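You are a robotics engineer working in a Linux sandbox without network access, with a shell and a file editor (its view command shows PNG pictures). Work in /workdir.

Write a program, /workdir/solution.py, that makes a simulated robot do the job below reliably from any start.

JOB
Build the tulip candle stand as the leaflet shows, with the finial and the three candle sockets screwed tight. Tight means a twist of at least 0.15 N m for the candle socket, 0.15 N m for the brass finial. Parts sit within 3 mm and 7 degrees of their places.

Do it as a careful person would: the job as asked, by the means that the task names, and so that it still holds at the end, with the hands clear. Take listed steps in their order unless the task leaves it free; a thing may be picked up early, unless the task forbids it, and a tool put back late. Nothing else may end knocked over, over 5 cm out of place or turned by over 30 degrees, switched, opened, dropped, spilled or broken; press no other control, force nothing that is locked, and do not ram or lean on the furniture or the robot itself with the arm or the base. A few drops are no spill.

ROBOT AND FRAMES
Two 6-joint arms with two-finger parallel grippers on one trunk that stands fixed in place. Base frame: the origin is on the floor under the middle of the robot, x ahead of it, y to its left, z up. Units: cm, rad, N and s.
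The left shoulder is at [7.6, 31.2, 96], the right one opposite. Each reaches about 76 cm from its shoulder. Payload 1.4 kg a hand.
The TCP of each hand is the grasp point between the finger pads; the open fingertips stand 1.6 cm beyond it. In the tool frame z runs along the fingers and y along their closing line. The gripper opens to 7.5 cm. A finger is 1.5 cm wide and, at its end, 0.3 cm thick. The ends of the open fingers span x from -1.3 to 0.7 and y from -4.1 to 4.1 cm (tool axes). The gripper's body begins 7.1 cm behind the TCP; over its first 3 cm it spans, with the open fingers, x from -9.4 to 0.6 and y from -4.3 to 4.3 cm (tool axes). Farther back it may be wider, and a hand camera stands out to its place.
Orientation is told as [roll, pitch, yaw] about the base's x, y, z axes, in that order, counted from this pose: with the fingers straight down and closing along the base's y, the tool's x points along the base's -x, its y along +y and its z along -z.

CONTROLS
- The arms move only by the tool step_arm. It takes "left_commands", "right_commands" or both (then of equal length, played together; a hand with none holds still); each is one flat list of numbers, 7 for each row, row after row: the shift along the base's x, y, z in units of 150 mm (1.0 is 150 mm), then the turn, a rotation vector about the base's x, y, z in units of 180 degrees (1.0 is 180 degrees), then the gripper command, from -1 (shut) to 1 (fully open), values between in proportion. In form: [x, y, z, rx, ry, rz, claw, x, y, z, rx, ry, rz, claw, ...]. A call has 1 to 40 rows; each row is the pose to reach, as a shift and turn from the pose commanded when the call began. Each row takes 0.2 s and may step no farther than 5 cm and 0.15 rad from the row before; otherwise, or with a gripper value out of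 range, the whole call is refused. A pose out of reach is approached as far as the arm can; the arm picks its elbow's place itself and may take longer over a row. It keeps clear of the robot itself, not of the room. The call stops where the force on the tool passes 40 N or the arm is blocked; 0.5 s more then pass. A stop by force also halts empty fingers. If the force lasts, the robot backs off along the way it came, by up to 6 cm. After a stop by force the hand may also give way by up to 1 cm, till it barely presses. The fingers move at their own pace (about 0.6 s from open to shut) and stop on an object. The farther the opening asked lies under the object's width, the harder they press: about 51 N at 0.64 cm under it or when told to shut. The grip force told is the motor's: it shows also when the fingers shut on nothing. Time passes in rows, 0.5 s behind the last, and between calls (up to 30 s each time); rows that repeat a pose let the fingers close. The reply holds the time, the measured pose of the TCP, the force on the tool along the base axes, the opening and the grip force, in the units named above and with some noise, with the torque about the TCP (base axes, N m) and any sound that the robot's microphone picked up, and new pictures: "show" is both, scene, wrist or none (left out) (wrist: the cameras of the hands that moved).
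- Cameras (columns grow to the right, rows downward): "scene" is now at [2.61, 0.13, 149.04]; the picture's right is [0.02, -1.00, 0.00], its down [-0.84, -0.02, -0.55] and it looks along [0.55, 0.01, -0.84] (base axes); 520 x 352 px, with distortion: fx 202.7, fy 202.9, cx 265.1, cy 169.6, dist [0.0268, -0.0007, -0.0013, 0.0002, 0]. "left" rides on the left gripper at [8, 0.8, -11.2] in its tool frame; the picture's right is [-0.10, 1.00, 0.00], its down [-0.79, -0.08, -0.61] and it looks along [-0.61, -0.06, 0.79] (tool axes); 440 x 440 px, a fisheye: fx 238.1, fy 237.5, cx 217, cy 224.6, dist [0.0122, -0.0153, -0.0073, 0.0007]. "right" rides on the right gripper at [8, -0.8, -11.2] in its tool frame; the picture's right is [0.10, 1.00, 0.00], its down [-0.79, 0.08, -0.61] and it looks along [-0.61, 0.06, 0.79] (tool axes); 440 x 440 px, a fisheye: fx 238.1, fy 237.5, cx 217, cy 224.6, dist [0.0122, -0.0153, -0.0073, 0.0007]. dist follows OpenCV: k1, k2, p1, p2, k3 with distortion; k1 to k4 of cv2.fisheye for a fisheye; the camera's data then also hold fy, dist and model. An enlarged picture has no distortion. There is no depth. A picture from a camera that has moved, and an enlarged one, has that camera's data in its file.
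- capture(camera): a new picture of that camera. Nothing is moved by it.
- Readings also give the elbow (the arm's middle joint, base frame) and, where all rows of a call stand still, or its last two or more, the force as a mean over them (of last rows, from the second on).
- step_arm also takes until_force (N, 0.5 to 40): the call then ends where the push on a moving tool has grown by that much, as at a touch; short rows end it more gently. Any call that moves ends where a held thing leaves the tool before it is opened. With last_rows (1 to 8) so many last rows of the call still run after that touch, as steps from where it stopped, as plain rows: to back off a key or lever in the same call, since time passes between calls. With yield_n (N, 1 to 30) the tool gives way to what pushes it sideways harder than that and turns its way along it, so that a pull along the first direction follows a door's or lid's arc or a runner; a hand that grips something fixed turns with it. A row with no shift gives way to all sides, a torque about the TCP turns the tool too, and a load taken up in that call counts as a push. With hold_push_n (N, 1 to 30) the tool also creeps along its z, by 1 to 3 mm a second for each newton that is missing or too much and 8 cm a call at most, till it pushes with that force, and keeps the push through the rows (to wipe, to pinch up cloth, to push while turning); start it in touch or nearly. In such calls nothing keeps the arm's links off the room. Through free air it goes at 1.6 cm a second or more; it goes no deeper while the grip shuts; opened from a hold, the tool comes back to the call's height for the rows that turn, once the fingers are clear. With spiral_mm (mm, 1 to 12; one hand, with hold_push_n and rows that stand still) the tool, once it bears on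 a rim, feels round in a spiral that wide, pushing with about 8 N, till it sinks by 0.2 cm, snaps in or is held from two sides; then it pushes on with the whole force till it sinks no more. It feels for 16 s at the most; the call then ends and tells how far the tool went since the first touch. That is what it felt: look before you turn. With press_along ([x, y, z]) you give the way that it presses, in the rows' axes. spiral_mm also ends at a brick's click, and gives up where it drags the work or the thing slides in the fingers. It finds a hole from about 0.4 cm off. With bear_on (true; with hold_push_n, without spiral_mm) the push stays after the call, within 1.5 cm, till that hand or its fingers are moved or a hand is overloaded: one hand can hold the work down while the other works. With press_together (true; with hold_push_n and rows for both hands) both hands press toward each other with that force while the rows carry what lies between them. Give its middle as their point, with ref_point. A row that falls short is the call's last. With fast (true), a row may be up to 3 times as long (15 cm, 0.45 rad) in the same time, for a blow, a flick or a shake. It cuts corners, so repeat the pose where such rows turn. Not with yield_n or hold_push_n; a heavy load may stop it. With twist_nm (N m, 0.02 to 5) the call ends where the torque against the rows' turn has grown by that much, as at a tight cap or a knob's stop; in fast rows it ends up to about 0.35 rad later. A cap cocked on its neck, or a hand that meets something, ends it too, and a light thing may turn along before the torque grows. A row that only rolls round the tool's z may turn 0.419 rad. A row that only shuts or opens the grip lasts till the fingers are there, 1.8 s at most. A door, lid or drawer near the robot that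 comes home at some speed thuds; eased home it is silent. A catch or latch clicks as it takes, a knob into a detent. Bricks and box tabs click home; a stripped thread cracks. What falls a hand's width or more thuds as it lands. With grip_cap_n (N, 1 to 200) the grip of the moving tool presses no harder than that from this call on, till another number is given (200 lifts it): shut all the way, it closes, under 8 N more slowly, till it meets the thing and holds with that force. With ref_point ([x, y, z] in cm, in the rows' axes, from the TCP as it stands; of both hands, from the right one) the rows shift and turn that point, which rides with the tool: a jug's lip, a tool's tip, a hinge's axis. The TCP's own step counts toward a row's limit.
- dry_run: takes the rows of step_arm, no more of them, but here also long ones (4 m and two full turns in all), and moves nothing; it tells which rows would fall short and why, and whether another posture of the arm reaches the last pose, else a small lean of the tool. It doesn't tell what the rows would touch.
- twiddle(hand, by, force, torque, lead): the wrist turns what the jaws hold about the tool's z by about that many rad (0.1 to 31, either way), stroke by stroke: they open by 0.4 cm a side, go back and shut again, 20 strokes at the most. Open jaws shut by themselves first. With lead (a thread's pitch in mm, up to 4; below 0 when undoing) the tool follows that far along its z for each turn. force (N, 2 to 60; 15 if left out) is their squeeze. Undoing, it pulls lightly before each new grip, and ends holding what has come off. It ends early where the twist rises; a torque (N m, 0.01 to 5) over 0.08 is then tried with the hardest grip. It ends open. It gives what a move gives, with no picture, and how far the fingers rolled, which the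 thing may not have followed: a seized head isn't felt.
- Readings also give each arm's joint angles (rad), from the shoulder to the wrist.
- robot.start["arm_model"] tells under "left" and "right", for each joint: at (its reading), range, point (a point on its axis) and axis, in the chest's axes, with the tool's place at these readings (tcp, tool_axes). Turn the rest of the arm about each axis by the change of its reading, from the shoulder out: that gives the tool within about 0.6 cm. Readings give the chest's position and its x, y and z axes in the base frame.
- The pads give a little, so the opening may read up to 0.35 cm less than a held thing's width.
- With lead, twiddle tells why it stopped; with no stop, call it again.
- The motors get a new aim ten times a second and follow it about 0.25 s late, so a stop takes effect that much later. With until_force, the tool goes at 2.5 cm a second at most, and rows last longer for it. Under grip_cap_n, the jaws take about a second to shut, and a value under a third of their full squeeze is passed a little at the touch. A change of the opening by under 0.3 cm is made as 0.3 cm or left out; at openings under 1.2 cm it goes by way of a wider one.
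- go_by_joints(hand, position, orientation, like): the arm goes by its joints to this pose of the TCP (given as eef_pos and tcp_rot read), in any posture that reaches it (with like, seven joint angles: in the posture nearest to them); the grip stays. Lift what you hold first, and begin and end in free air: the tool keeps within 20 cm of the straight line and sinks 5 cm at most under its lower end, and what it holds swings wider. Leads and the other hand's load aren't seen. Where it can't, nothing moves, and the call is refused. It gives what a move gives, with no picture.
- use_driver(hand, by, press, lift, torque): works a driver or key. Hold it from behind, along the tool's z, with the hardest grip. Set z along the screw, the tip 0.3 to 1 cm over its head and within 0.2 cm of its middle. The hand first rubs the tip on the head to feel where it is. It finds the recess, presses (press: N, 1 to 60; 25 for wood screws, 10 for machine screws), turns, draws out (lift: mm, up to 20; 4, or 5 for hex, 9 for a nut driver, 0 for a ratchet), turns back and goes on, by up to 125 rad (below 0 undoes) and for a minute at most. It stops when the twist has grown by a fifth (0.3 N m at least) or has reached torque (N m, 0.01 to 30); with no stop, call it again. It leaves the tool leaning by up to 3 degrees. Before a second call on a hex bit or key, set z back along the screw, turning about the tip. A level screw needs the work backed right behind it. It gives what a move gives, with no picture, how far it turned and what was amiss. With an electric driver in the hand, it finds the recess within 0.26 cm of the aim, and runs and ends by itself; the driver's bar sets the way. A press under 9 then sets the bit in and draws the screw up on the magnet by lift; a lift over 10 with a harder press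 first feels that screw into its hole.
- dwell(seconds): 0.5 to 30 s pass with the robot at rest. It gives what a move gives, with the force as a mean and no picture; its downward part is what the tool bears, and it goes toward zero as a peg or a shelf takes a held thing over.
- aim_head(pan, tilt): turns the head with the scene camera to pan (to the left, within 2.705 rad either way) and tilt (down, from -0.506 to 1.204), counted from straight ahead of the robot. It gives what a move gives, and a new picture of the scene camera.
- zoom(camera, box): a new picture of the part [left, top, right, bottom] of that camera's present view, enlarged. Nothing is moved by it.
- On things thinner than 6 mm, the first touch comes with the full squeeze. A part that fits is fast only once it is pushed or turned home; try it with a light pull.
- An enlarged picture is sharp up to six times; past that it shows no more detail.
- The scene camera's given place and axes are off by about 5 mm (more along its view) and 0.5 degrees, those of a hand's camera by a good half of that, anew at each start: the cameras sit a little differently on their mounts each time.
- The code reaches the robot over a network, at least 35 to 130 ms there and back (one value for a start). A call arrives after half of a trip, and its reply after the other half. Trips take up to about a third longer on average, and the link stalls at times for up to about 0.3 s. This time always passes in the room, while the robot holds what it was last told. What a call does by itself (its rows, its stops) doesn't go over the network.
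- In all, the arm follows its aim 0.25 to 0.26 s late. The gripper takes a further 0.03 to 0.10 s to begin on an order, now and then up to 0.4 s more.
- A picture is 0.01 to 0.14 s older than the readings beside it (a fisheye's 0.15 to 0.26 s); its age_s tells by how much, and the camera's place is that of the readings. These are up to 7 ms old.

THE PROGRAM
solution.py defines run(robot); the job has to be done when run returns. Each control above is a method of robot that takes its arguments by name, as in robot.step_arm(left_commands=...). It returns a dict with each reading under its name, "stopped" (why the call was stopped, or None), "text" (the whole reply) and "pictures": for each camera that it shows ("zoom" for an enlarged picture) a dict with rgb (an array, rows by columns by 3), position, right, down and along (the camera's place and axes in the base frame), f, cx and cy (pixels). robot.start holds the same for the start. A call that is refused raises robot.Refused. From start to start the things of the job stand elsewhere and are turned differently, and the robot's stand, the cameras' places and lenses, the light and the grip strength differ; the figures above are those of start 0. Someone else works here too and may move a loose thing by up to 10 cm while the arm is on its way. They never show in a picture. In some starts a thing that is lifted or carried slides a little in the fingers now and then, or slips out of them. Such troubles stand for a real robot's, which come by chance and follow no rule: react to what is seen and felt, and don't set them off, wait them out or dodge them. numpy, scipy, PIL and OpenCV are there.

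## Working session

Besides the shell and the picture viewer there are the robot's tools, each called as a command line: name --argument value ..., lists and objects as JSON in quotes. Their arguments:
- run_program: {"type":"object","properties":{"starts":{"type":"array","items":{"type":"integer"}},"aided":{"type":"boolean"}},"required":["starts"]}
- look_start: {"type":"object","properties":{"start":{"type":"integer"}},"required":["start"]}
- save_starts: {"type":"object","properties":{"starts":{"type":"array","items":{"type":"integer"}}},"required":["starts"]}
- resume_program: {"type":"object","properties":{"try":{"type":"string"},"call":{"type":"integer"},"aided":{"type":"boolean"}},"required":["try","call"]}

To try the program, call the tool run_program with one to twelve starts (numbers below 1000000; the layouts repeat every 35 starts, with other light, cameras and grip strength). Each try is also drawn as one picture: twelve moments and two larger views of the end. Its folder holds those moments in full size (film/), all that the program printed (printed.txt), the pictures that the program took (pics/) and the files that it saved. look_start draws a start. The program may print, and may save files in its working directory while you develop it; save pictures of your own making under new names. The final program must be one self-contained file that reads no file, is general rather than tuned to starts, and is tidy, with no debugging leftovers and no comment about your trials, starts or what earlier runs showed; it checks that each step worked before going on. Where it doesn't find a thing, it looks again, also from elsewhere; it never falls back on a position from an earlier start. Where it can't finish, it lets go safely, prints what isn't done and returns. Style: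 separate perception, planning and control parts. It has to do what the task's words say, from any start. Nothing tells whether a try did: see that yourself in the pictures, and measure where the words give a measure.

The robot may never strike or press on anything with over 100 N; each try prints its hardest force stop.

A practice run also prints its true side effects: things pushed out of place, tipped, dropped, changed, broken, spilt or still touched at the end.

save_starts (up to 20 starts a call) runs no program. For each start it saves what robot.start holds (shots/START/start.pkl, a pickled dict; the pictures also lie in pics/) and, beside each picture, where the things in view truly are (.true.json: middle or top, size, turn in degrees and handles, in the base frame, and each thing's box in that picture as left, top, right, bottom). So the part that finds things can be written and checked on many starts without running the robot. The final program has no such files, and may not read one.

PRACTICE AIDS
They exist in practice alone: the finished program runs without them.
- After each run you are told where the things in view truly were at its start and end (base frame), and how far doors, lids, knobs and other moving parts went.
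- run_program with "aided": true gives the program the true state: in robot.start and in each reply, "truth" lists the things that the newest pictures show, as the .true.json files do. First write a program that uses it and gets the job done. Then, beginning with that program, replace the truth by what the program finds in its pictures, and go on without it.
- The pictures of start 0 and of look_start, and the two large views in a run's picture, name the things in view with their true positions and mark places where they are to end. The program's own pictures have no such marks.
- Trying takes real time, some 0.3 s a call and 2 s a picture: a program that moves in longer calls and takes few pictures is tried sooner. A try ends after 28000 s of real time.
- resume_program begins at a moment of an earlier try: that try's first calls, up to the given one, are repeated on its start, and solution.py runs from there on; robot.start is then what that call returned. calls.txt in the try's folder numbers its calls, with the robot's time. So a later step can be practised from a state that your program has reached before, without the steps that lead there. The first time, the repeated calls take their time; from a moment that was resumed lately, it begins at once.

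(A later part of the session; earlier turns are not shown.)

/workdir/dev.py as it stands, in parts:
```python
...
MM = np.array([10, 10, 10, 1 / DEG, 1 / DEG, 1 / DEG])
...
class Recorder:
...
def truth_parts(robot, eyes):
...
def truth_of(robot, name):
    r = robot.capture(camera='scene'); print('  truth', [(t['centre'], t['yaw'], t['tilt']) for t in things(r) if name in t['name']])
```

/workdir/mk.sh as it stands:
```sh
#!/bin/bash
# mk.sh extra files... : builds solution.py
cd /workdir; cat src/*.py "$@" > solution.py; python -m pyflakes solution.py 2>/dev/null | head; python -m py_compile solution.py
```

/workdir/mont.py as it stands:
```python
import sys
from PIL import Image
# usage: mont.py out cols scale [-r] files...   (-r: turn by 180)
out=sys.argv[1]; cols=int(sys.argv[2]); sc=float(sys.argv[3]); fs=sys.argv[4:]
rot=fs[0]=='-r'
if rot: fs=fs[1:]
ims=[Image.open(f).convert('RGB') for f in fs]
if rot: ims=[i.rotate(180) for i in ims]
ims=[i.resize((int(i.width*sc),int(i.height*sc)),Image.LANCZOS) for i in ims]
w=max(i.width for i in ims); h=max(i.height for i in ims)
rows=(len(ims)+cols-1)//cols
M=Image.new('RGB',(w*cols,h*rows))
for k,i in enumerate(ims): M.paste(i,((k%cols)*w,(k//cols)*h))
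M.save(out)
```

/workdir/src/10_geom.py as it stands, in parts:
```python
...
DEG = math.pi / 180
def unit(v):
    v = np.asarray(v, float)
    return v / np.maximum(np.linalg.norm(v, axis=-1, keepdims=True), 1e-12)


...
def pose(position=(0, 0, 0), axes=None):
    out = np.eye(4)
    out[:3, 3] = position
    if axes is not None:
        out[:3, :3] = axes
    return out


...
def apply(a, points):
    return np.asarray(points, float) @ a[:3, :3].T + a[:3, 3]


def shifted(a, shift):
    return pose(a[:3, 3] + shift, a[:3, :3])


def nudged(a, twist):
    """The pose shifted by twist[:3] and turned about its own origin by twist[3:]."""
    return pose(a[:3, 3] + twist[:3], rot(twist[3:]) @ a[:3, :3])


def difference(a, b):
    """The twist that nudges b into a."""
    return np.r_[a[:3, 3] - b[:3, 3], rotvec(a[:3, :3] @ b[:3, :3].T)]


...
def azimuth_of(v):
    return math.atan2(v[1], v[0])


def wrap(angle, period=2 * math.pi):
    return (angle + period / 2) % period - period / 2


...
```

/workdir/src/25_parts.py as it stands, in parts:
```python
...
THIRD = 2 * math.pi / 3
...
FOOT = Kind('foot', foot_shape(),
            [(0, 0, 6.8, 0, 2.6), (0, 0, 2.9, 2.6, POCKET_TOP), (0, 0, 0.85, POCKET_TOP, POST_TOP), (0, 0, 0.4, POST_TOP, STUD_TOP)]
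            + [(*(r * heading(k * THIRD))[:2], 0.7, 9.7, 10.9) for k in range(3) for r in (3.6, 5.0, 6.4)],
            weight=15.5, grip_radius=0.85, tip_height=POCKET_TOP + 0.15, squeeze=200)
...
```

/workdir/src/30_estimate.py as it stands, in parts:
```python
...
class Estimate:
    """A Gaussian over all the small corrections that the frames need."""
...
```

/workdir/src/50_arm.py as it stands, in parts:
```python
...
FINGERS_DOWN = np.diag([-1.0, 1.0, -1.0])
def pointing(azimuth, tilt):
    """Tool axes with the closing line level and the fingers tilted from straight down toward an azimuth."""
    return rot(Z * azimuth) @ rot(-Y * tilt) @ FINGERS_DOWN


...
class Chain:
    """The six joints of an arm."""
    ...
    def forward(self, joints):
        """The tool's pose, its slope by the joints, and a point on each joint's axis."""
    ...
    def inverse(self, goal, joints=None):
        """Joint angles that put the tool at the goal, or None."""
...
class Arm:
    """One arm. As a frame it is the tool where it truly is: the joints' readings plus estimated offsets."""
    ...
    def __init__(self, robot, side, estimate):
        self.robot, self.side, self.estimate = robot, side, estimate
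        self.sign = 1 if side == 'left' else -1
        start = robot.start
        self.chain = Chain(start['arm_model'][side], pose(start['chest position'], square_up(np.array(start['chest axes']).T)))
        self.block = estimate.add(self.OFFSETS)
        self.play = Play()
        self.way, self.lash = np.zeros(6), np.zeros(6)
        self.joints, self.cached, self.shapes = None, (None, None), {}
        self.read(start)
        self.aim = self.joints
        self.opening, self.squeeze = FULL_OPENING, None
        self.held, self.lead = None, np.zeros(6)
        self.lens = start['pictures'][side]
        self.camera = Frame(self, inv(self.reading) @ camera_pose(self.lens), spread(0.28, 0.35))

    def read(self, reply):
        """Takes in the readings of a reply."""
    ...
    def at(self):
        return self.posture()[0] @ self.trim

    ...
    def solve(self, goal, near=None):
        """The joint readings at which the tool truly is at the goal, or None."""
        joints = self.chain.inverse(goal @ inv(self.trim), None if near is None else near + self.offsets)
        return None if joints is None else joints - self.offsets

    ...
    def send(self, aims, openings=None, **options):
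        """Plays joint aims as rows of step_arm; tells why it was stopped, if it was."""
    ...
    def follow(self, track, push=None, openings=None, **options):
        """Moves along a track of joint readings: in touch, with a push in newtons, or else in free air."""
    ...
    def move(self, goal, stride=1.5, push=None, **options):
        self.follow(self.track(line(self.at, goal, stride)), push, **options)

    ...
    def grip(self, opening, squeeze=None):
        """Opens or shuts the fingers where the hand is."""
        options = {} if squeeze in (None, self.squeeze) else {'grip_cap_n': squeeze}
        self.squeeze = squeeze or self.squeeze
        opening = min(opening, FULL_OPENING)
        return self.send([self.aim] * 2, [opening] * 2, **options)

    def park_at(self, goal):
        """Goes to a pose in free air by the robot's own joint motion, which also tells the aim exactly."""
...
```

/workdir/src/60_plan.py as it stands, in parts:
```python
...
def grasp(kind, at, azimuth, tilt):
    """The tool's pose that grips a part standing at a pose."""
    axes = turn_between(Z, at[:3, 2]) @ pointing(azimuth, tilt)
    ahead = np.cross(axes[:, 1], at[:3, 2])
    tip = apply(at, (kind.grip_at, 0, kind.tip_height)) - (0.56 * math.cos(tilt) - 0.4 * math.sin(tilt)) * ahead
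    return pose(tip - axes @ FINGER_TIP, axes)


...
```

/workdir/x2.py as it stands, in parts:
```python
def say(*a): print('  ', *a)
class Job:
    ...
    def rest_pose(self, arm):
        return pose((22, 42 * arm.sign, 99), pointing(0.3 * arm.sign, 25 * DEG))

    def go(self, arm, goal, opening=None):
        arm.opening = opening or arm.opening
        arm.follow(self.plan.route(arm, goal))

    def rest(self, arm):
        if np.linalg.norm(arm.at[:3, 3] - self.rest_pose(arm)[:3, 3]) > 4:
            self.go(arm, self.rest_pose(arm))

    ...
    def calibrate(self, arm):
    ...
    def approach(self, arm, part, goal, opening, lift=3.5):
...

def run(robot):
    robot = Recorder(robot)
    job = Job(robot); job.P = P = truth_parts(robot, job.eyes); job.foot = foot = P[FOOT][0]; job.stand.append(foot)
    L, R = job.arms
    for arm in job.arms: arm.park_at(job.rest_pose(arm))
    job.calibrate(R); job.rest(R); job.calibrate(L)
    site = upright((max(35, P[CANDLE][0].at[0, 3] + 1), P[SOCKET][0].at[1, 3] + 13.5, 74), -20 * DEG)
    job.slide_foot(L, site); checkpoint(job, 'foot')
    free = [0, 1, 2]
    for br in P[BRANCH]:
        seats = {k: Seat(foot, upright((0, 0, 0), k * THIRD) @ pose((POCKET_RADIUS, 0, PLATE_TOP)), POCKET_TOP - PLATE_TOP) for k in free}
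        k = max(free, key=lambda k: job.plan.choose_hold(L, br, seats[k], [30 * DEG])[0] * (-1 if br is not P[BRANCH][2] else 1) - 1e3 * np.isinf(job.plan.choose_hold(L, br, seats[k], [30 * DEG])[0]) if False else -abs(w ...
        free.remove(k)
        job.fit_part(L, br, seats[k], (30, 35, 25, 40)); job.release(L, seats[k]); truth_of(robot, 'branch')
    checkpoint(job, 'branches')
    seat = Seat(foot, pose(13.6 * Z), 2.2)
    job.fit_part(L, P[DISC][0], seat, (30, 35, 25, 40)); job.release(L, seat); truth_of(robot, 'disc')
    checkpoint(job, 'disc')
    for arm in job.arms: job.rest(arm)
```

```bash
cd /workdir && head -100 runs/009_start0/printed.txt | cut -c1-230; head -24 runs/009_start2/printed.txt | cut -c1-200; python mont.py v/m.png 3 0.65 runs/009_start0/f0{09,10,11,12,13,14,15,16,17}.jpg
```

```text
  #1 calib (0.7s): right 0.73/176 d1.5; foot 0.47/600 d6.6
  #2 calib (0.2s): right 0.63/125 d0.2; foot 0.60/545 d0.4
  #3 calib (0.3s): right 0.58/148 d0.1; foot 0.64/534 d1.5
  #4 calib (0.4s): left 0.72/176 d2.6; foot 0.49/586 d10.8
  #5 calib (0.1s): left 0.73/124 d0.2; foot 0.62/532 d0.6
  #6 calib (0.3s): left 0.60/147 d0.2; foot 0.63/548 d1.8
  #7 over foot (0.4s): left 0.68/135 d0.1; foot 0.64/447 d0.9
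  #8 at foot (0.3s): left 0.65/161 d0.0; foot 0.68/399 d0.4
   err [ 0.52  0.38  0.23  0.43 -0.21 -0.09]
   width 1.65 lift 6.977256130579011 turn 7.798039355611387 shift [-10.79  -4.98   0.03]
   dragged [29.67 18.41 10.38  2.62 -5.67  3.86] [ 6.3  3.1 -5.9] [-6.86 -2.86  6.73 -0.21 -0.02  0.09] 1.65
  truth [([41.7, 0.0, 83.0], -105.0, 11)]
   down [45.07 26.4   2.62 -1.41 -7.    5.96] [ 6.19 -0.13 -1.92] [-3.39 -2.75  2.61  0.47  0.4   0.3 ]
  #9 slid (0.5s): left 0.68/56 d0.1; foot 0.66/551 d9.0
  truth [([43.1, 0.6, 81.9], -105.0, 0)]
   foot [43.22  0.66 73.98] -15.006503650219232 site [37.4 -2.4 74. ]
== checkpoint foot at call 26
PART branch [  1.51  30.    70.   266.99]
  #10 over branch (0.3s): left 0.66/148 d0.0; branch 0.49/243 d1.9
  #11 at branch (0.3s): left 0.58/168 d0.0; branch 0.56/190 d0.5
   err [-1.21 -0.32 -0.16 -0.28 -0.03 -0.19]
   err [ 0.26 -0.12 -0.45 -0.04  0.37 -0.05]
   width 1.68
  #12 held branch (0.2s): left 0.60/152 d0.0; branch 0.55/144 d1.0
   in hand [-0.7  -0.7  -0.02  0.39 -0.5   0.54] w 1.68
  #13 line branch (0.9s): foot 0.60/423,0.65/513 d1.4; left 0.61/135,0.53/85 d0.2; branch 0.56/146,0.55/262 d0.2
   miss [-1.53 -0.48 37.09 -0.1  -0.33  0.19] sd [0.14 0.18 0.17 0.19 0.22 0.2 ]
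  #14 line branch (0.4s): foot 0.67/310,0.60/498 d0.9; left 0.53/96,0.92/17 d0.0; branch 0.48/146,0.51/190 d0.1
   miss [ 1.11 -0.42 23.24 -0.17 -0.25  0.18] sd [0.1  0.12 0.12 0.15 0.19 0.15]
  #15 line branch (0.3s): foot 0.65/312,0.57/499 d0.3; left 0.51/97,0.91/18 d0.0; branch 0.49/146,0.53/190 d0.1
   miss [ 0.74  0.03 22.84  0.07 -0.01  0.03] sd [0.09 0.11 0.1  0.13 0.17 0.13]
  #16 line branch (0.3s): foot 0.61/302,0.54/502 d1.0; left 0.51/96,0.82/19 d0.0; branch 0.50/145,0.49/197 d0.0
   miss [-0.39 -2.18 23.21 -0.51  0.09  0.09] sd [0.09 0.1  0.09 0.12 0.15 0.12]
   entered [-1.13 -0.72 18.63 -0.26  0.27  0.31] strain [-0.01  0.25 -1.3  -0.16 -0.08 -0.01]
   down [ 2.14 -1.2   6.8  -0.09  0.26  0.23] strain [ 1.18 -2.1  -2.14  0.18  0.16 -0.02]
   pressed [ 3.11 -0.89  1.69  0.05 -0.37  0.41] strain [ 0.06 -1.88 -3.27  0.18 -0.02 -0.02]
  #17 in branch (0.6s): foot 0.60/301,0.41/495 d1.4; left 0.46/107,0.82/22 d0.0; branch 0.19/137,0.28/150 d1.0
   miss [ 4.42 -1.85  3.23 -0.29  0.41  0.13] sd [0.21 0.25 0.16 0.32 0.53 0.41]
  #18 left branch (1.1s): foot 0.59/455,0.43/509 d0.9; branch 0.26/225,0.32/298 d2.2; left 0.57/124,0.27/70 d0.0
   miss [ 4.24 -0.71  5.34 -0.92 -0.89 -0.36] sd [0.22 0.21 0.19 0.34 0.46 0.26]
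  truth [([53.9, 35.2, 77.0], -92.0, 0), ([45.4, 35.6, 77.0], -92.0, 0), ([41.7, 6.1, 87.7], 105.0, 10)]
PART branch [  1.46  35.   -70.     6.8 ]
  #19 over branch (0.4s): left 0.82/134 d0.0; branch 0.52/313 d3.3
  #20 at branch (0.3s): left 0.71/175 d0.0; branch 0.49/319 d0.4
   err [-0.75  0.22  0.18  0.04 -0.06  0.08]
   width 1.71
  #21 held branch (0.4s): left 0.71/153 d0.0; branch 0.54/296 d0.8
   in hand [-0.56  0.39  0.31  0.01  0.3   0.3 ] w 1.71
  #22 line branch (1.1s): foot 0.63/416,0.57/467 d3.1; branch 0.31/269,0.31/218 d2.0; left 0.71/160,0.74/64 d0.0; branch 0.49/295,0.54/193 d1.1
   miss [-0.11 -0.98 34.63 -0.03  0.36 -0.46] sd [0.14 0.2  0.15 0.31 0.17 0.17]
  #23 line branch (0.8s): foot 0.65/368,0.54/425 d0.7; branch 0.16/104,0.25/181 d0.7; left 0.53/23,0.55/15 d0.0; branch 0.49/225,0.49/180 d0.1
   miss [-0.22 -0.53 22.72  0.05  0.08 -0.15] sd [0.1  0.15 0.1  0.26 0.13 0.14]
  #24 line branch (0.5s): foot 0.66/366,0.51/426 d0.1; branch 0.16/105,0.25/190 d0.1; left 0.55/24,0.47/15 d0.0; branch 0.49/225,0.50/181 d0.1
   miss [-0.18 -0.38 22.74  0.11  0.11 -0.05] sd [0.09 0.13 0.09 0.23 0.11 0.12]
  #25 line branch (0.6s): foot 0.65/367,0.46/424 d0.1; branch 0.17/105,0.26/181 d0.1; left 0.52/23,0.43/16 d0.0; branch 0.49/227,0.48/181 d0.0
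   miss [ 0.01 -1.38 23.28 -0.33  0.08 -0.03] sd [0.08 0.12 0.08 0.21 0.1  0.11]
   entered [ 0.82  0.79 17.63  0.01 -0.41  0.04] strain [ 0.89 -0.73 -0.32  0.11  0.11  0.05]
   down [-0.12 -1.29  2.04 -0.25 -0.25 -0.03] strain [ 6.56 -5.91  2.39  1.31  1.75  0.56]
   pressed [-0.2   0.04 -0.91  0.07 -0.02  0.05] strain [ 1.93 -1.64 -1.02  0.38  0.58  0.16]
  #26 in branch (0.8s): foot 0.66/343,0.34/426 d0.9; branch 0.12/93,0.24/194 d0.9; left 0.66/73,0.30/36 d0.0; branch 0.60/214,0.61/114 d0.9
   miss [ 0.13  0.28  0.41 -0.6   0.52  0.11] sd [0.12 0.19 0.09 0.32 0.15 0.18]
  #27 left branch (1.2s): foot 0.64/403,0.36/480 d0.6; branch 0.27/272,0.28/217 d0.5; branch 0.59/235,0.62/132 d1.9; left 0.77/176,0.62/46 d0.1
   miss [ 0.02 -0.08 -0.67 -0.37 -0.37  0.25] sd [0.13 0.31 0.1  0.57 0.19 0.25]
  truth [([53.9, 35.2, 77.0], -92.0, 0), ([48.1, -0.7, 86.9], -15.0, 0), ([41.7, 6.1, 87.7], 105.0, 11)]
PART branch [  2.    30.     0.   -43.29]
  #28 over branch (0.3s): left 0.78/125 d0.0; branch 0.61/310 d3.2
  #29 at branch (0.3s): left 0.70/152 d0.0; branch 0.61/312 d1.0
   err [-1.4  -0.51 -1.   -0.25  0.13  0.06]
   err [-1.36  1.99 -1.63  0.33  0.37 -0.  ]
   width 1.68
  #30 held branch (0.2s): left 0.72/142 d0.0; branch 0.64/290 d0.6
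   in hand [-0.54  0.14 -0.29 -0.35  0.17 -0.12] w 1.68
  #31 line branch (1.1s): foot 0.62/493,0.60/444 d1.3; branch 0.35/183,0.42/56 d1.2; branch 0.53/173,0.54/77 d1.1; left 0.70/84,0.37/90 d0.0; branch 0.59/281,0.48/268 d0.2
   miss [-1.14 -0.99 37.34 -0.52  0.32 -0.33] sd [0.18 0.15 0.13 0.24 0.32 0.31]
  #32 line branch (0.6s): foot 0.65/400,0.54/409 d1.0; branch 0.17/108,0.17/32 d0.8; branch 0.61/170,0.48/52 d0.9; left 0.59/14,0.36/19 d0.0; branch 0.51/176,0.46/191 d0.0
   miss [ 0.55  0.9  23.57  0.2  -0.12 -0.06] sd [0.15 0.12 0.09 0.2  0.27 0.25]
  #33 line branch (0.6s): foot 0.65/400,0.53/398 d0.7; branch 0.15/109,0.20/60 d0.6; branch 0.61/161,0.49/52 d0.6; left 0.63/17,0.38/19 d0.0; branch 0.60/176,0.51/184 d0.0
   miss [ 0.16 -1.8  20.98 -0.12 -0.13  0.21] sd [0.12 0.1  0.07 0.17 0.24 0.21]
  #34 line branch (0.6s): foot 0.64/404,0.53/396 d0.3; branch 0.16/109,0.22/49 d0.2; branch 0.61/162,0.51/52 d0.2; left 0.63/17,0.43/20 d0.0; branch 0.58/177,0.52/186 d0.0
   miss [-0.25 -1.03 21.08 -0.14  0.02 -0.08] sd [0.11 0.09 0.07 0.15 0.21 0.19]
   entered [ 0.47  0.35 14.69  0.18 -0.09  0.14] strain [ 0.46 -0.51  0.63  0.12  0.1  -0.03]
   down [ 0.46  0.03  1.34  0.4   0.02 -0.04] strain [ 3.94 -3.95  1.76  1.04  1.01 -0.03]
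   pressed [ 0.03 -0.68 -0.87 -0.35  0.01 -0.16] strain [-0.66  0.61 -2.2  -0.2  -0.18  0.02]
  #35 in branch (0.8s): foot 0.63/419,0.52/407 d1.1; branch 0.16/104,0.24/122 d0.9; branch 0.61/133,0.57/50 d1.0; left 0.74/21,0.53/27 d0.0; branch 0.72/109,0.59/117 d0.2
   miss [-0.12 -0.14 -0.06 -0.32 -0.03 -0.49] sd [0.26 0.17 0.08 0.3  0.49 0.36]
  #36 left branch (0.9s): foot 0.61/476,0.51/432 d0.7; branch 0.34/165,0.25/124 d0.6; branch 0.54/182,0.59/77 d0.6; branch 0.71/223,0.56/254 d0.8; left 0.72/43,0.48/46 d0.0
   miss [ 0.14 -0.14 -0.27 -0.16 -0.01 -0.46] sd [0.2  0.16 0.12 0.25 0.36 0.25]
  truth [([39.3, -3.0, 86.9], -136.0, 0), ([48.1, -0.7, 86.9], -15.0, 0), ([41.7, 6.1, 87.7], 105.0, 11)]
== checkpoint branches at call 126
PART locking disc [  1.35  30.    10.   -75.42]
  #37 over locking disc (0.2s): left 0.74/133 d0.0; disc 0.79/185 d2.6
  #38 at locking disc (0.3s): left 0.59/117 d0.0; disc 0.78/185 d0.4
   err [-1.21 -0.63 -0.06 -0.08  0.11 -0.21]
   err [ 3.17 -0.97  0.72 -0.13 -0.27  0.31]
   width 5.0
  #39 held locking disc (0.3s): left 0.62/92 d0.0; disc 0.64/166 d0.6
   in hand [-0.36  0.04  0.5  -0.05  0.72  0.03] w 5.0
  #40 line locking disc (1.1s): foot 0.60/414,0.65/379 d1.5; branch 0.38/132,0.28/128 d1.2; branch 0.55/248,0.52/198 d1.3; branch 0.59/245,0.60/184 d1.3; left 0.75/150,0.52/103 d0.0; disc 0.57/166,0.70/144 d0.2
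   miss [-0.7  -0.57 38.69  0.27 -0.09  0.  ] sd [0.11 0.13 0.09 0.14 0.16 2.7 ]
  #41 line locking disc (0.9s): foot 0.66/355,0.65/150 d0.4; branch 0.25/84,0.14/90 d0.3; branch 0.55/104,0.49/196 d0.3; branch 0.57/131,0.42/69 d0.3; left 0.63/103,0.47/89 d0.0; disc 0.50/165,0.66/147 d0.0
  #1 calib (0.5s): right 0.80/176 d3.9; foot 0.49/590 d25.1
  #2 calib (0.1s): right 0.66/132 d0.1; foot 0.63/545 d1.4
  #3 calib (0.4s): right 0.63/149 d0.3; foot 0.60/545 d7.7
  #4 calib (0.5s): left 0.74/176 d6.2; foot 0.51/583 d30.1
  #5 calib (0.3s): left 0.63/131 d0.2; foot 0.65/535 d0.6
  #6 calib (0.5s): left 0.60/150 d0.3; foot 0.61/544 d5.3
  #7 over foot (0.3s): left 0.70/139 d0.1; foot 0.69/456 d1.4
  #8 at foot (0.3s): left 0.69/151 d0.0; foot 0.71/398 d1.2
   err [ 1.61 -0.19  7.24 -0.59 -0.39 -0.09]
   err [ 0.7  -0.25  3.38 -0.49 -0.27  0.11]
   width 1.67 lift 5.7158447776342385 turn -12.456824997053372 shift [-11.26  -4.58   0.19]
   dragged [37.99 24.96 17.26  2.93 -7.08  4.87] [ 8.9  2.2 -3.1] [-7.4  -2.78  3.94 -0.49 -0.1  -0.  ] 1.67
  truth [([50.3, -1.8, 84.1], -99.0, 28)]
   down [ 62.91  34.81  12.26  -1.36 -10.29   7.96] [ 7.03 -1.07 -0.18] [-8.47  1.92 -0.53 -0.71 -0.79 -0.21]
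  #9 slid (0.3s): left 0.60/64 d0.0; foot 0.64/565 d21.7
  truth [([54.7, -1.2, 81.9], -101.0, 0)]
   foot [53.36 -1.19 73.9 ] -11.272696171004618 site [42.7 -5.2 74. ]
== checkpoint foot at call 28
PART branch [  1.4   30.    80.   277.73]
  #10 over branch (0.2s): left 0.68/145 d0.1; branch 0.21/239 d14.8
  #11 at branch (0.2s): left 0.63/169 d0.0; branch 0.13/272 d2.4
   err [ 1.32 -0.32  0.3  -0.15 -0.21 -0.32]
   err [-0.63 -0.19 -0.38 -0.12  0.09  0.07]
   width 1.67
```

View /workdir/v/m.png

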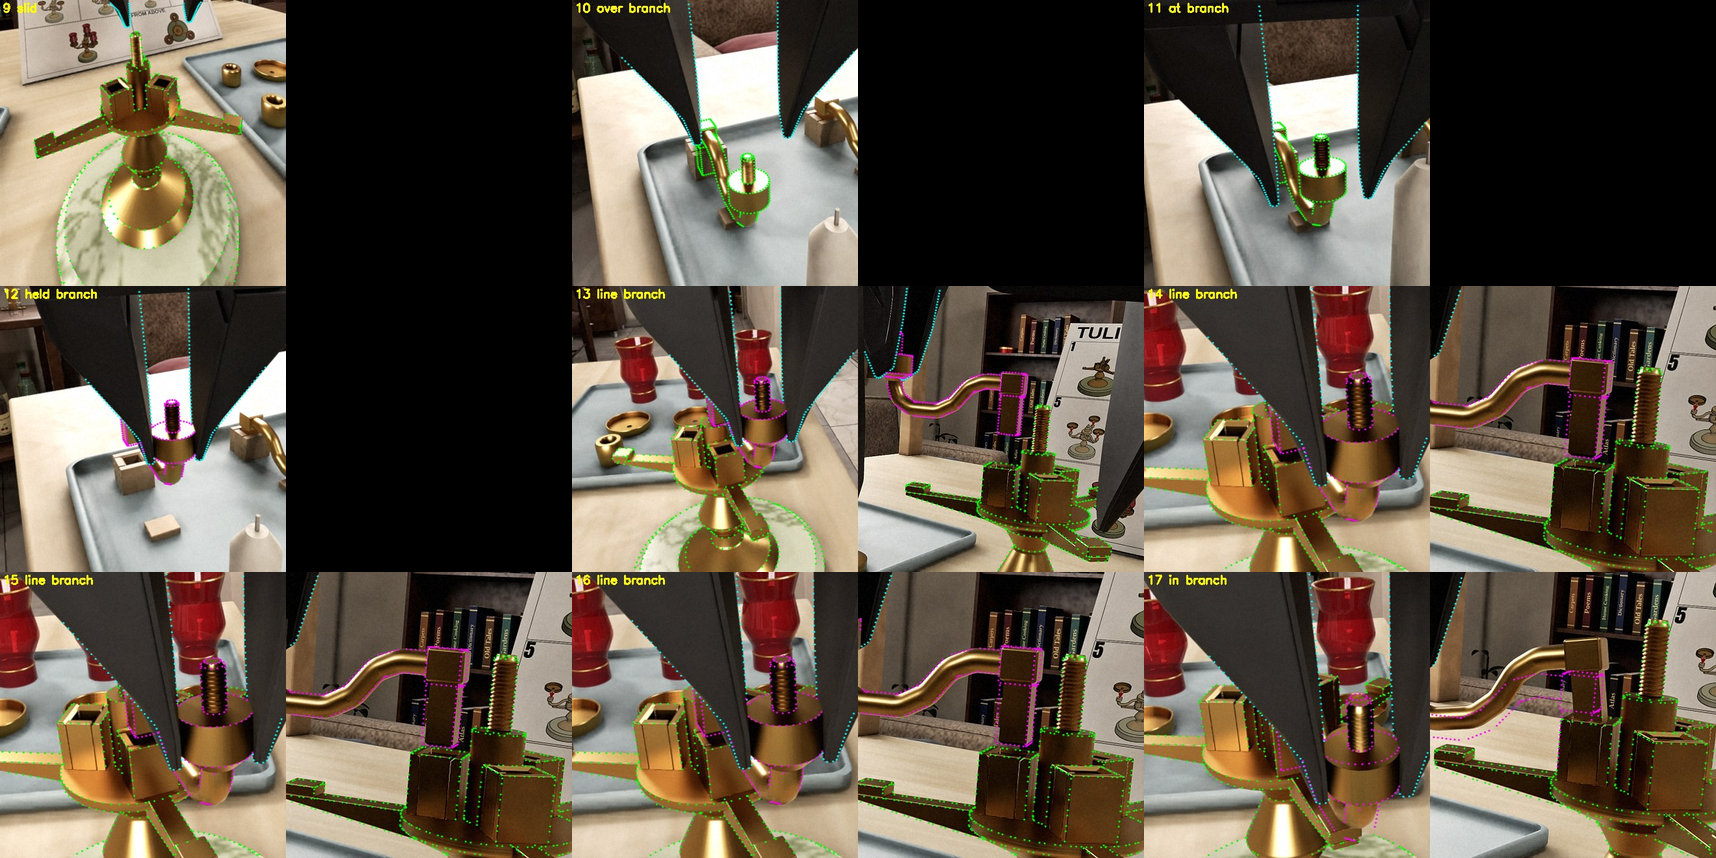

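```bash
cd /workdir && cat > lib.py <<'E'
import glob,pickle,numpy as np
_src=''.join(open(f).read() for f in sorted(glob.glob('/workdir/src/*.py')))
exec(compile(_src,'src','exec'),globals())
np.set_printoptions(precision=2,suppress=True,linewidth=200)
def load(path):
    f=open(path,'rb'); R=[]
    try:
        while 1: R.append(pickle.load(f))
    except (EOFError,pickle.UnpicklingError): pass
    return R
def aims_of(R):
    "yields (index, side, aims per row, joints before, joints after, reply)"
    class Rb: start=R[0][2]
    est=Estimate(); arms={s:Arm(Rb,s,est) for s in ('left','right')}; cmd={}; q={s:a.joints for s,a in arms.items()}; aim=dict(q)
    for i,(n,kw,r) in enumerate(R[1:],1):
        if n=='go_by_joints':
            s=kw['hand']; cmd[s]=pose(kw['position'],Rotation.from_euler('xyz',kw['orientation']).as_matrix()@FINGERS_DOWN); aim[s]=arms[s].chain.inverse(cmd[s])
        if n=='step_arm':
            for s in arms:
                if s+'_commands' in kw:
                    rows=np.array(kw[s+'_commands']).reshape(-1,7); A=[aim[s]]
                    for row in rows:
                        p=nudged(cmd[s],np.r_[row[:3]*15,row[3:6]*np.pi]); A.append(arms[s].chain.inverse(p,A[-1]))
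                    cmd[s]=p; aim[s]=A[-1]; after=np.array(r[s+'_joint angles'])[Chain.USED]
                    if r['stopped']: aim[s]=after; cmd[s]=arms[s].chain.forward(after)[0]
                    yield i,s,np.array(A),q[s],after,r
        for s in arms:
            if s+'_joint angles' in r: q[s]=np.array(r[s+'_joint angles'])[Chain.USED]
E
python - <<'E'
from lib import *
R=load('runs/009_start0/rec.pkl')
print(R[5][2].get('left_joint angles'), R[3][2]['right_joint angles'], R[3][2]['right_eef_pos'], R[3][2]['right_tcp_rot'])
for i,s,A,q0,q1,r in aims_of(R):
    if s=='left' and 27<i<100:
        print('%3d n%2d'%(i,len(A)-1),'daim',' '.join('%6.1f'%v for v in np.clip((A[-1]-A[0])*1e3,-999,999)),'| dq',' '.join('%5.0f'%v for v in (q1-q0)*1e3),'| lag',' '.join('%5.1f'%v for v in (A[-1]-q1)*1e3))
E
```

```text
None [0.812, 0.457, 0.0, 1.47, 0.712, 1.937, 0.579] [41.03, 1.48, 94.11] [0.002, -0.613, 0.136]
 29 n12 daim   -1.1  102.2   45.1 -154.7  -19.6  -30.9 | dq    -2   101    49  -157    -5   -21 | lag  -2.6  14.4   3.3  -7.7  -5.6  -4.3
 31 n 3 daim   13.9    4.5  -24.6   23.1   21.2   16.8 | dq     6    11   -14    12     3     4 | lag   5.3   7.9  -7.3   3.3  12.7   8.5
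 32 n 2 daim    0.0    0.0    0.0    0.0    0.0    0.0 | dq     1     0     0     0     0     0 | lag   4.3   7.9  -7.3   3.3  12.7   8.5
 33 n13 daim   -0.0 -116.0  -42.1  126.2    2.4    0.0 | dq     0   -87   -42   127     0     8 | lag   4.3 -21.2  -7.4   2.6  15.1   0.5
 35 n40 daim  359.0  145.7 -806.5  639.2 -946.3 -999.0 | dq   360   120  -802   643  -916 -2255 | lag   3.3   4.5 -11.9  -1.2 -15.2  -5.2
 36 n 9 daim   17.1   31.0  142.8 -177.1  -44.5 -108.0 | dq    17    33   120  -161   -47  -109 | lag   3.4   2.6  10.9 -17.4 -12.7  -4.1
 40 n 9 daim  -18.1    5.6   49.6  -53.3   -7.2   -8.5 | dq   -10     5    49   -52    -2    -7 | lag  -4.8   3.1   9.5 -18.7 -17.9  -5.6
 43 n 3 daim   -0.4    2.9  -14.8   -0.3   -3.6   -2.0 | dq     0     2     0     0    -5    -4 | lag  -5.1   4.0  -5.3 -19.0 -16.5  -3.6
 46 n 2 daim   14.7   -0.3   -0.3    0.4   21.6   13.6 | dq     5     0     0    -9     5     4 | lag   4.6   3.7  -5.6  -9.7   0.2   6.0
 49 n 9 daim    0.0    9.2   38.1  -32.7  -21.7    0.0 | dq     2     2    17   -19    -7     5 | lag   2.6  10.9  15.5 -23.3 -14.5   1.0
 50 n13 daim  -13.0   15.7   34.4  -48.1   -2.3  -15.2 | dq   -12     9    35   -38    -2   -11 | lag   1.6  17.6  14.9 -33.5 -14.7  -3.2
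 51 n 4 daim   13.2   12.1    9.9    6.7   34.7   14.2 | dq     3     8     4    -6     9     7 | lag  11.8  21.7  20.8 -20.8  11.0   4.1
 54 n 3 daim   -0.0   -9.6   -6.7   -5.8   -9.5    0.2 | dq     2     0     1     0     0     0 | lag   9.8  12.2  13.1 -26.6   1.5   4.3
 55 n 2 daim    0.0    0.0    0.0    0.0    0.0    0.0 | dq     2     0     0   -12     0     0 | lag   7.8  12.2  13.1 -14.6   1.5   4.3
 56 n 7 daim    0.0  -66.2 -106.0  134.7    0.0    0.0 | dq     3   -35   -89   117     0     2 | lag   4.8 -19.0  -3.9   3.1   1.5   2.3
 60 n24 daim -673.8  175.1  235.8 -249.3 -153.2 -297.7 | dq  -667   147   220  -232  -141  -297 | lag  -2.0   9.0  11.9 -14.1 -10.7   1.6
 62 n13 daim   -0.9   87.9   19.3  -95.5   23.2   -5.5 | dq    -1    84    28  -103     5    -1 | lag  -1.9  13.0   3.2  -6.6   7.5  -2.9
 64 n 2 daim    0.0    0.0    0.0    0.0    0.0    0.0 | dq     1     0     0    -2     2     0 | lag  -2.9  13.0   3.2  -4.6   5.5  -2.9
 65 n13 daim   -0.0  -98.5  -47.1  108.9   -4.6    0.0 | dq     0   -63   -33   100     0     0 | lag  -2.9 -22.5 -10.9   4.3   0.9  -2.9
 68 n40 daim  935.6  309.3 -999.0  332.4  999.0  999.0 | dq   929   318 -1038   354  1033  2155 | lag   3.7 -29.2   7.3 -17.3  10.4   4.5
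 69 n 3 daim   -0.0  -16.9  113.0  -96.2   -0.0   -0.0 | dq     0   -18   113   -98     0     0 | lag   3.7 -28.1   7.3 -15.4  10.4   4.5
 73 n 7 daim  -12.9  -11.4   65.2  -56.9    5.9    6.0 | dq    -7   -11    66   -59     2     4 | lag  -4.1 -27.5   4.5 -13.3  14.3   6.5
 76 n 2 daim   -1.8   -2.1    3.5   -2.4   -1.1    0.7 | dq     0    -2     0     0     0     0 | lag  -5.9 -27.7   8.1 -15.7  13.1   7.2
 79 n 2 daim    0.0   -3.8    3.3   -3.1  -22.0    0.0 | dq     0    -1     2    -2    -5     3 | lag  -5.8 -30.4   9.3 -16.7  -3.9   4.2
 82 n 9 daim   -0.0    1.6   37.9  -37.0   22.7  -13.5 | dq    -2    -9    37   -35     8    -5 | lag  -3.8 -19.9  10.3 -18.7  10.8  -4.3
 83 n13 daim   12.9   34.9   45.3  -49.5  -21.3   12.9 | dq     5     5    55   -56    -5     5 | lag   4.0  10.0   0.5 -12.2  -5.5   3.6
 84 n 4 daim  -13.2   16.3   -1.4   34.4   12.0  -12.9 | dq    -5     7    -1    -1     4    -2 | lag  -4.2  19.4   0.1  23.1   2.5  -7.3
 87 n 3 daim   -0.0  -13.1   -8.1  -14.7    6.3    0.3 | dq     0     0    -2     1     0     0 | lag  -4.2   6.3  -6.0   7.5   8.9  -7.0
 88 n 2 daim    0.0    0.0    0.0    0.0    0.0    0.0 | dq     0     0     0     0     0     0 | lag  -4.2   6.3  -6.0   7.5   8.9  -7.0
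 89 n 7 daim   -0.0   -2.7 -124.7  126.4    0.0   -0.0 | dq    -2    -5  -126   129     1    -5 | lag  -2.2   8.5  -4.6   4.8   7.9  -2.0
 93 n28 daim -742.9 -232.0  818.5 -657.1 -477.7 -765.5 | dq  -740  -239   814  -651  -462  -763 | lag  -5.1  15.5  -0.1  -1.3  -7.8  -4.5
 95 n13 daim   -0.7   87.0   18.2  -99.4   -0.0  -12.4 | dq     0    89    17   -97     0    -7 | lag  -5.8  13.5   1.1  -3.6  -7.8  -9.9
 97 n 3 daim    0.0    1.5  -20.3   17.8   23.7   -0.6 | dq    -2     3    -5     5     8    -8 | lag  -3.8  12.0 -14.2   9.2   7.9  -2.5
 98 n 3 daim   13.5  -33.4    0.0  -15.9  -21.7   12.7 | dq     7    -1    -9    -4    -5     8 | lag   2.7 -20.4  -5.2  -2.7  -8.8   2.2
 99 n 2 daim    0.0    0.0    0.0    0.0    0.0    0.0 | dq     0     0     0     0    -3    -1 | lag   2.7 -20.4  -5.2  -2.7  -5.8   3.2
```

```bash
cd /workdir && ls runs/007_start0 runs/006_start0 runs/005_start0 | head -40; python - <<'E'
from lib import *
import matplotlib; matplotlib.use('Agg'); import matplotlib.pyplot as plt
fig,ax=plt.subplots(2,6,figsize=(20,8))
for row,run in enumerate(['009_start0','009_start2']):
    R=load('runs/%s/rec.pkl'%run)
    ch={s:Chain(R[0][2]['arm_model'][s],pose(R[0][2]['chest position'])) for s in('left','right')}
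    for i,s,A,q0,q1,r in aims_of(R):
        if r[s+'_finger_force']>3: continue
        tool,J,P=ch[s].forward(q1)
        # gravity proxy: masses at elbow, wrist, and 10 cm behind the tool
        ax_=J[3:].T; pts=[(P[2],2,1.0),((P[2]+P[3])/2,3,1.0),(P[3],3,0.6),(apply(tool,(0,0,-12)),6,1.2)]
        for j in range(6):
            tau=sum(m*np.dot(np.cross(p-P[j],-Z),ax_[j]) for p,upto,m in pts if j<upto)*0.0981
            d=A[-1,j]-A[max(0,len(A)-5),j]
            if abs(q1[j]-q0[j])>0.01 and np.sign(d)==np.sign(q1[j]-q0[j]):
                ax[row,j].plot(tau if j in(1,2,3,4) else q1[j],(A[-1,j]-q1[j])*1e3,('r' if d>0 else 'b')+('o' if s=='left' else 'x'))
for a in ax.ravel(): a.grid()
plt.tight_layout(); plt.savefig('v/p.png',dpi=75)
E
```

```text
runs/005_start0:
calls.txt
film
film.png
log.pkl
oth-0.2.png
oth-0.2_0.png
oth-1.png
oth-1_0.png
oth1.png
oth1_0.png
othb.png
othb_0.png
othc.png
othc_0.png
own-0.2.png
own-0.2_0.png
own-1.png
own-1_0.png
own1.png
own1_0.png
own1_1.png
pics
pics.pkl
printed.txt
sc.png
sc2.png
sc2_0.png
sc_0.png
solution.py

runs/006_start0:
calls.txt
film
film.png
log.pkl
pics
printed.txt
solution.py
Traceback (most recent call last):
  File "<stdin>", line 2, in <module>
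ModuleNotFoundError: No module named 'matplotlib'
```

View /workdir/v/p.png

```text
The path /workdir/v/p.png does not exist. Please provide a valid path.
```

```bash
cd /workdir && python - <<'E'
s=open('x2.py').read()
open('xjob.py','w').write(s[:s.index('def run(robot)')])
E
cat > x3.py <<'E'
def run(robot):
    robot = Recorder(robot)
    job = Job(robot); job.P = P = truth_parts(robot, job.eyes); job.foot = foot = P[FOOT][0]; job.stand.append(foot)
    L, R = job.arms
    for arm in job.arms: arm.park_at(job.rest_pose(arm))
    L.park_at(pose((47, 30, 92), pointing(0.3, 30 * DEG)))
    def show(tag):
        q = L.chain.inverse(L.reading, L.joints); print('%8s' % tag, 'q', ' '.join('%6.1f' % v for v in (q - q0) * 1e3), '| lag', ' '.join('%5.1f' % v for v in (L.aim - q) * 1e3), '| f', L.force)
    q0 = L.aim.copy(); d = np.array([1, 1, 1, -1, 1, 1]) * 1e-3
    show('start')
    for sgn, n in ((1, 16), (-1, 22)):
        for k in range(n):
            L.send([L.aim + 2.5 * sgn * d] * 2); show('step%+d' % sgn)
    for sgn in (1, -1):
        L.send([L.aim + 40 * sgn * d] * 3); show('turn')
        for rows in (1, 2, 4, 8, 1, 2, 4, 8):
            a = L.aim; L.send([a + 12 * sgn * d * (k + 1) / rows for k in range(rows)]); show('ramp%d' % rows)
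        L.read(robot.dwell(seconds=1)); show('dwell1'); L.read(robot.dwell(seconds=10)); show('dwell10')
    amp = np.array([10, 24, 18, 18, 16, 14]) * 1e-3
    for sgn in (1, 1, 1, -1, -1, -1):
        a = L.aim + 12 * sgn * d
        L.send([a + amp * (-1) ** (k // 2) * (1 - k // 2 / 8) for k in range(16)] + [a]); show('dither')
    job.go(L, job.rest_pose(L))
    job.calibrate(R); job.rest(R); job.calibrate(L)
    arm = L
    yaw, bearing = azimuth_of(foot.at[:3, 0]), job.plan.bearing(arm, foot.at[:3, 3])
    azimuth = bearing + wrap(yaw - bearing, THIRD / 2)
    job.approach(arm, foot, lambda: grasp(FOOT, foot.at, azimuth, 35 * DEG), 3.2, 3.5)
    arm.grip(0, 200); start = arm.at; q = arm.solve(start, arm.joints)
    try:
        for lift in (8, 10, 11, 12, 13):
            arm.follow([q] * 4, Z * lift); say(lift, difference(arm.at, start) * MM, arm.force, 'lag', (arm.aim - arm.joints) * 1e3)
        way = unit([-1, -0.3, 0])
        for k in range(1, 6):
            arm.move(shifted(start, 2 * k * way), 0.4, Z * 13 + 2 * way); say('drag', k, difference(arm.at, start) * MM, arm.force); truth_of(robot, 'foot')
        for lift in (14, 15, 16, 17, 18):
            arm.follow([arm.solve(shifted(start, 10 * way), arm.joints)] * 6, Z * lift); say(lift, difference(arm.at, start) * MM, arm.force, 'lag', (arm.aim - arm.joints) * 1e3); truth_of(robot, 'foot')
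    except Stopped as e:
        say(e, arm.force); arm.read(robot.dwell(seconds=1)); say(arm.force); truth_of(robot, 'foot')
E
./mk.sh dev.py xjob.py x3.py
```

```text
(no output)
```

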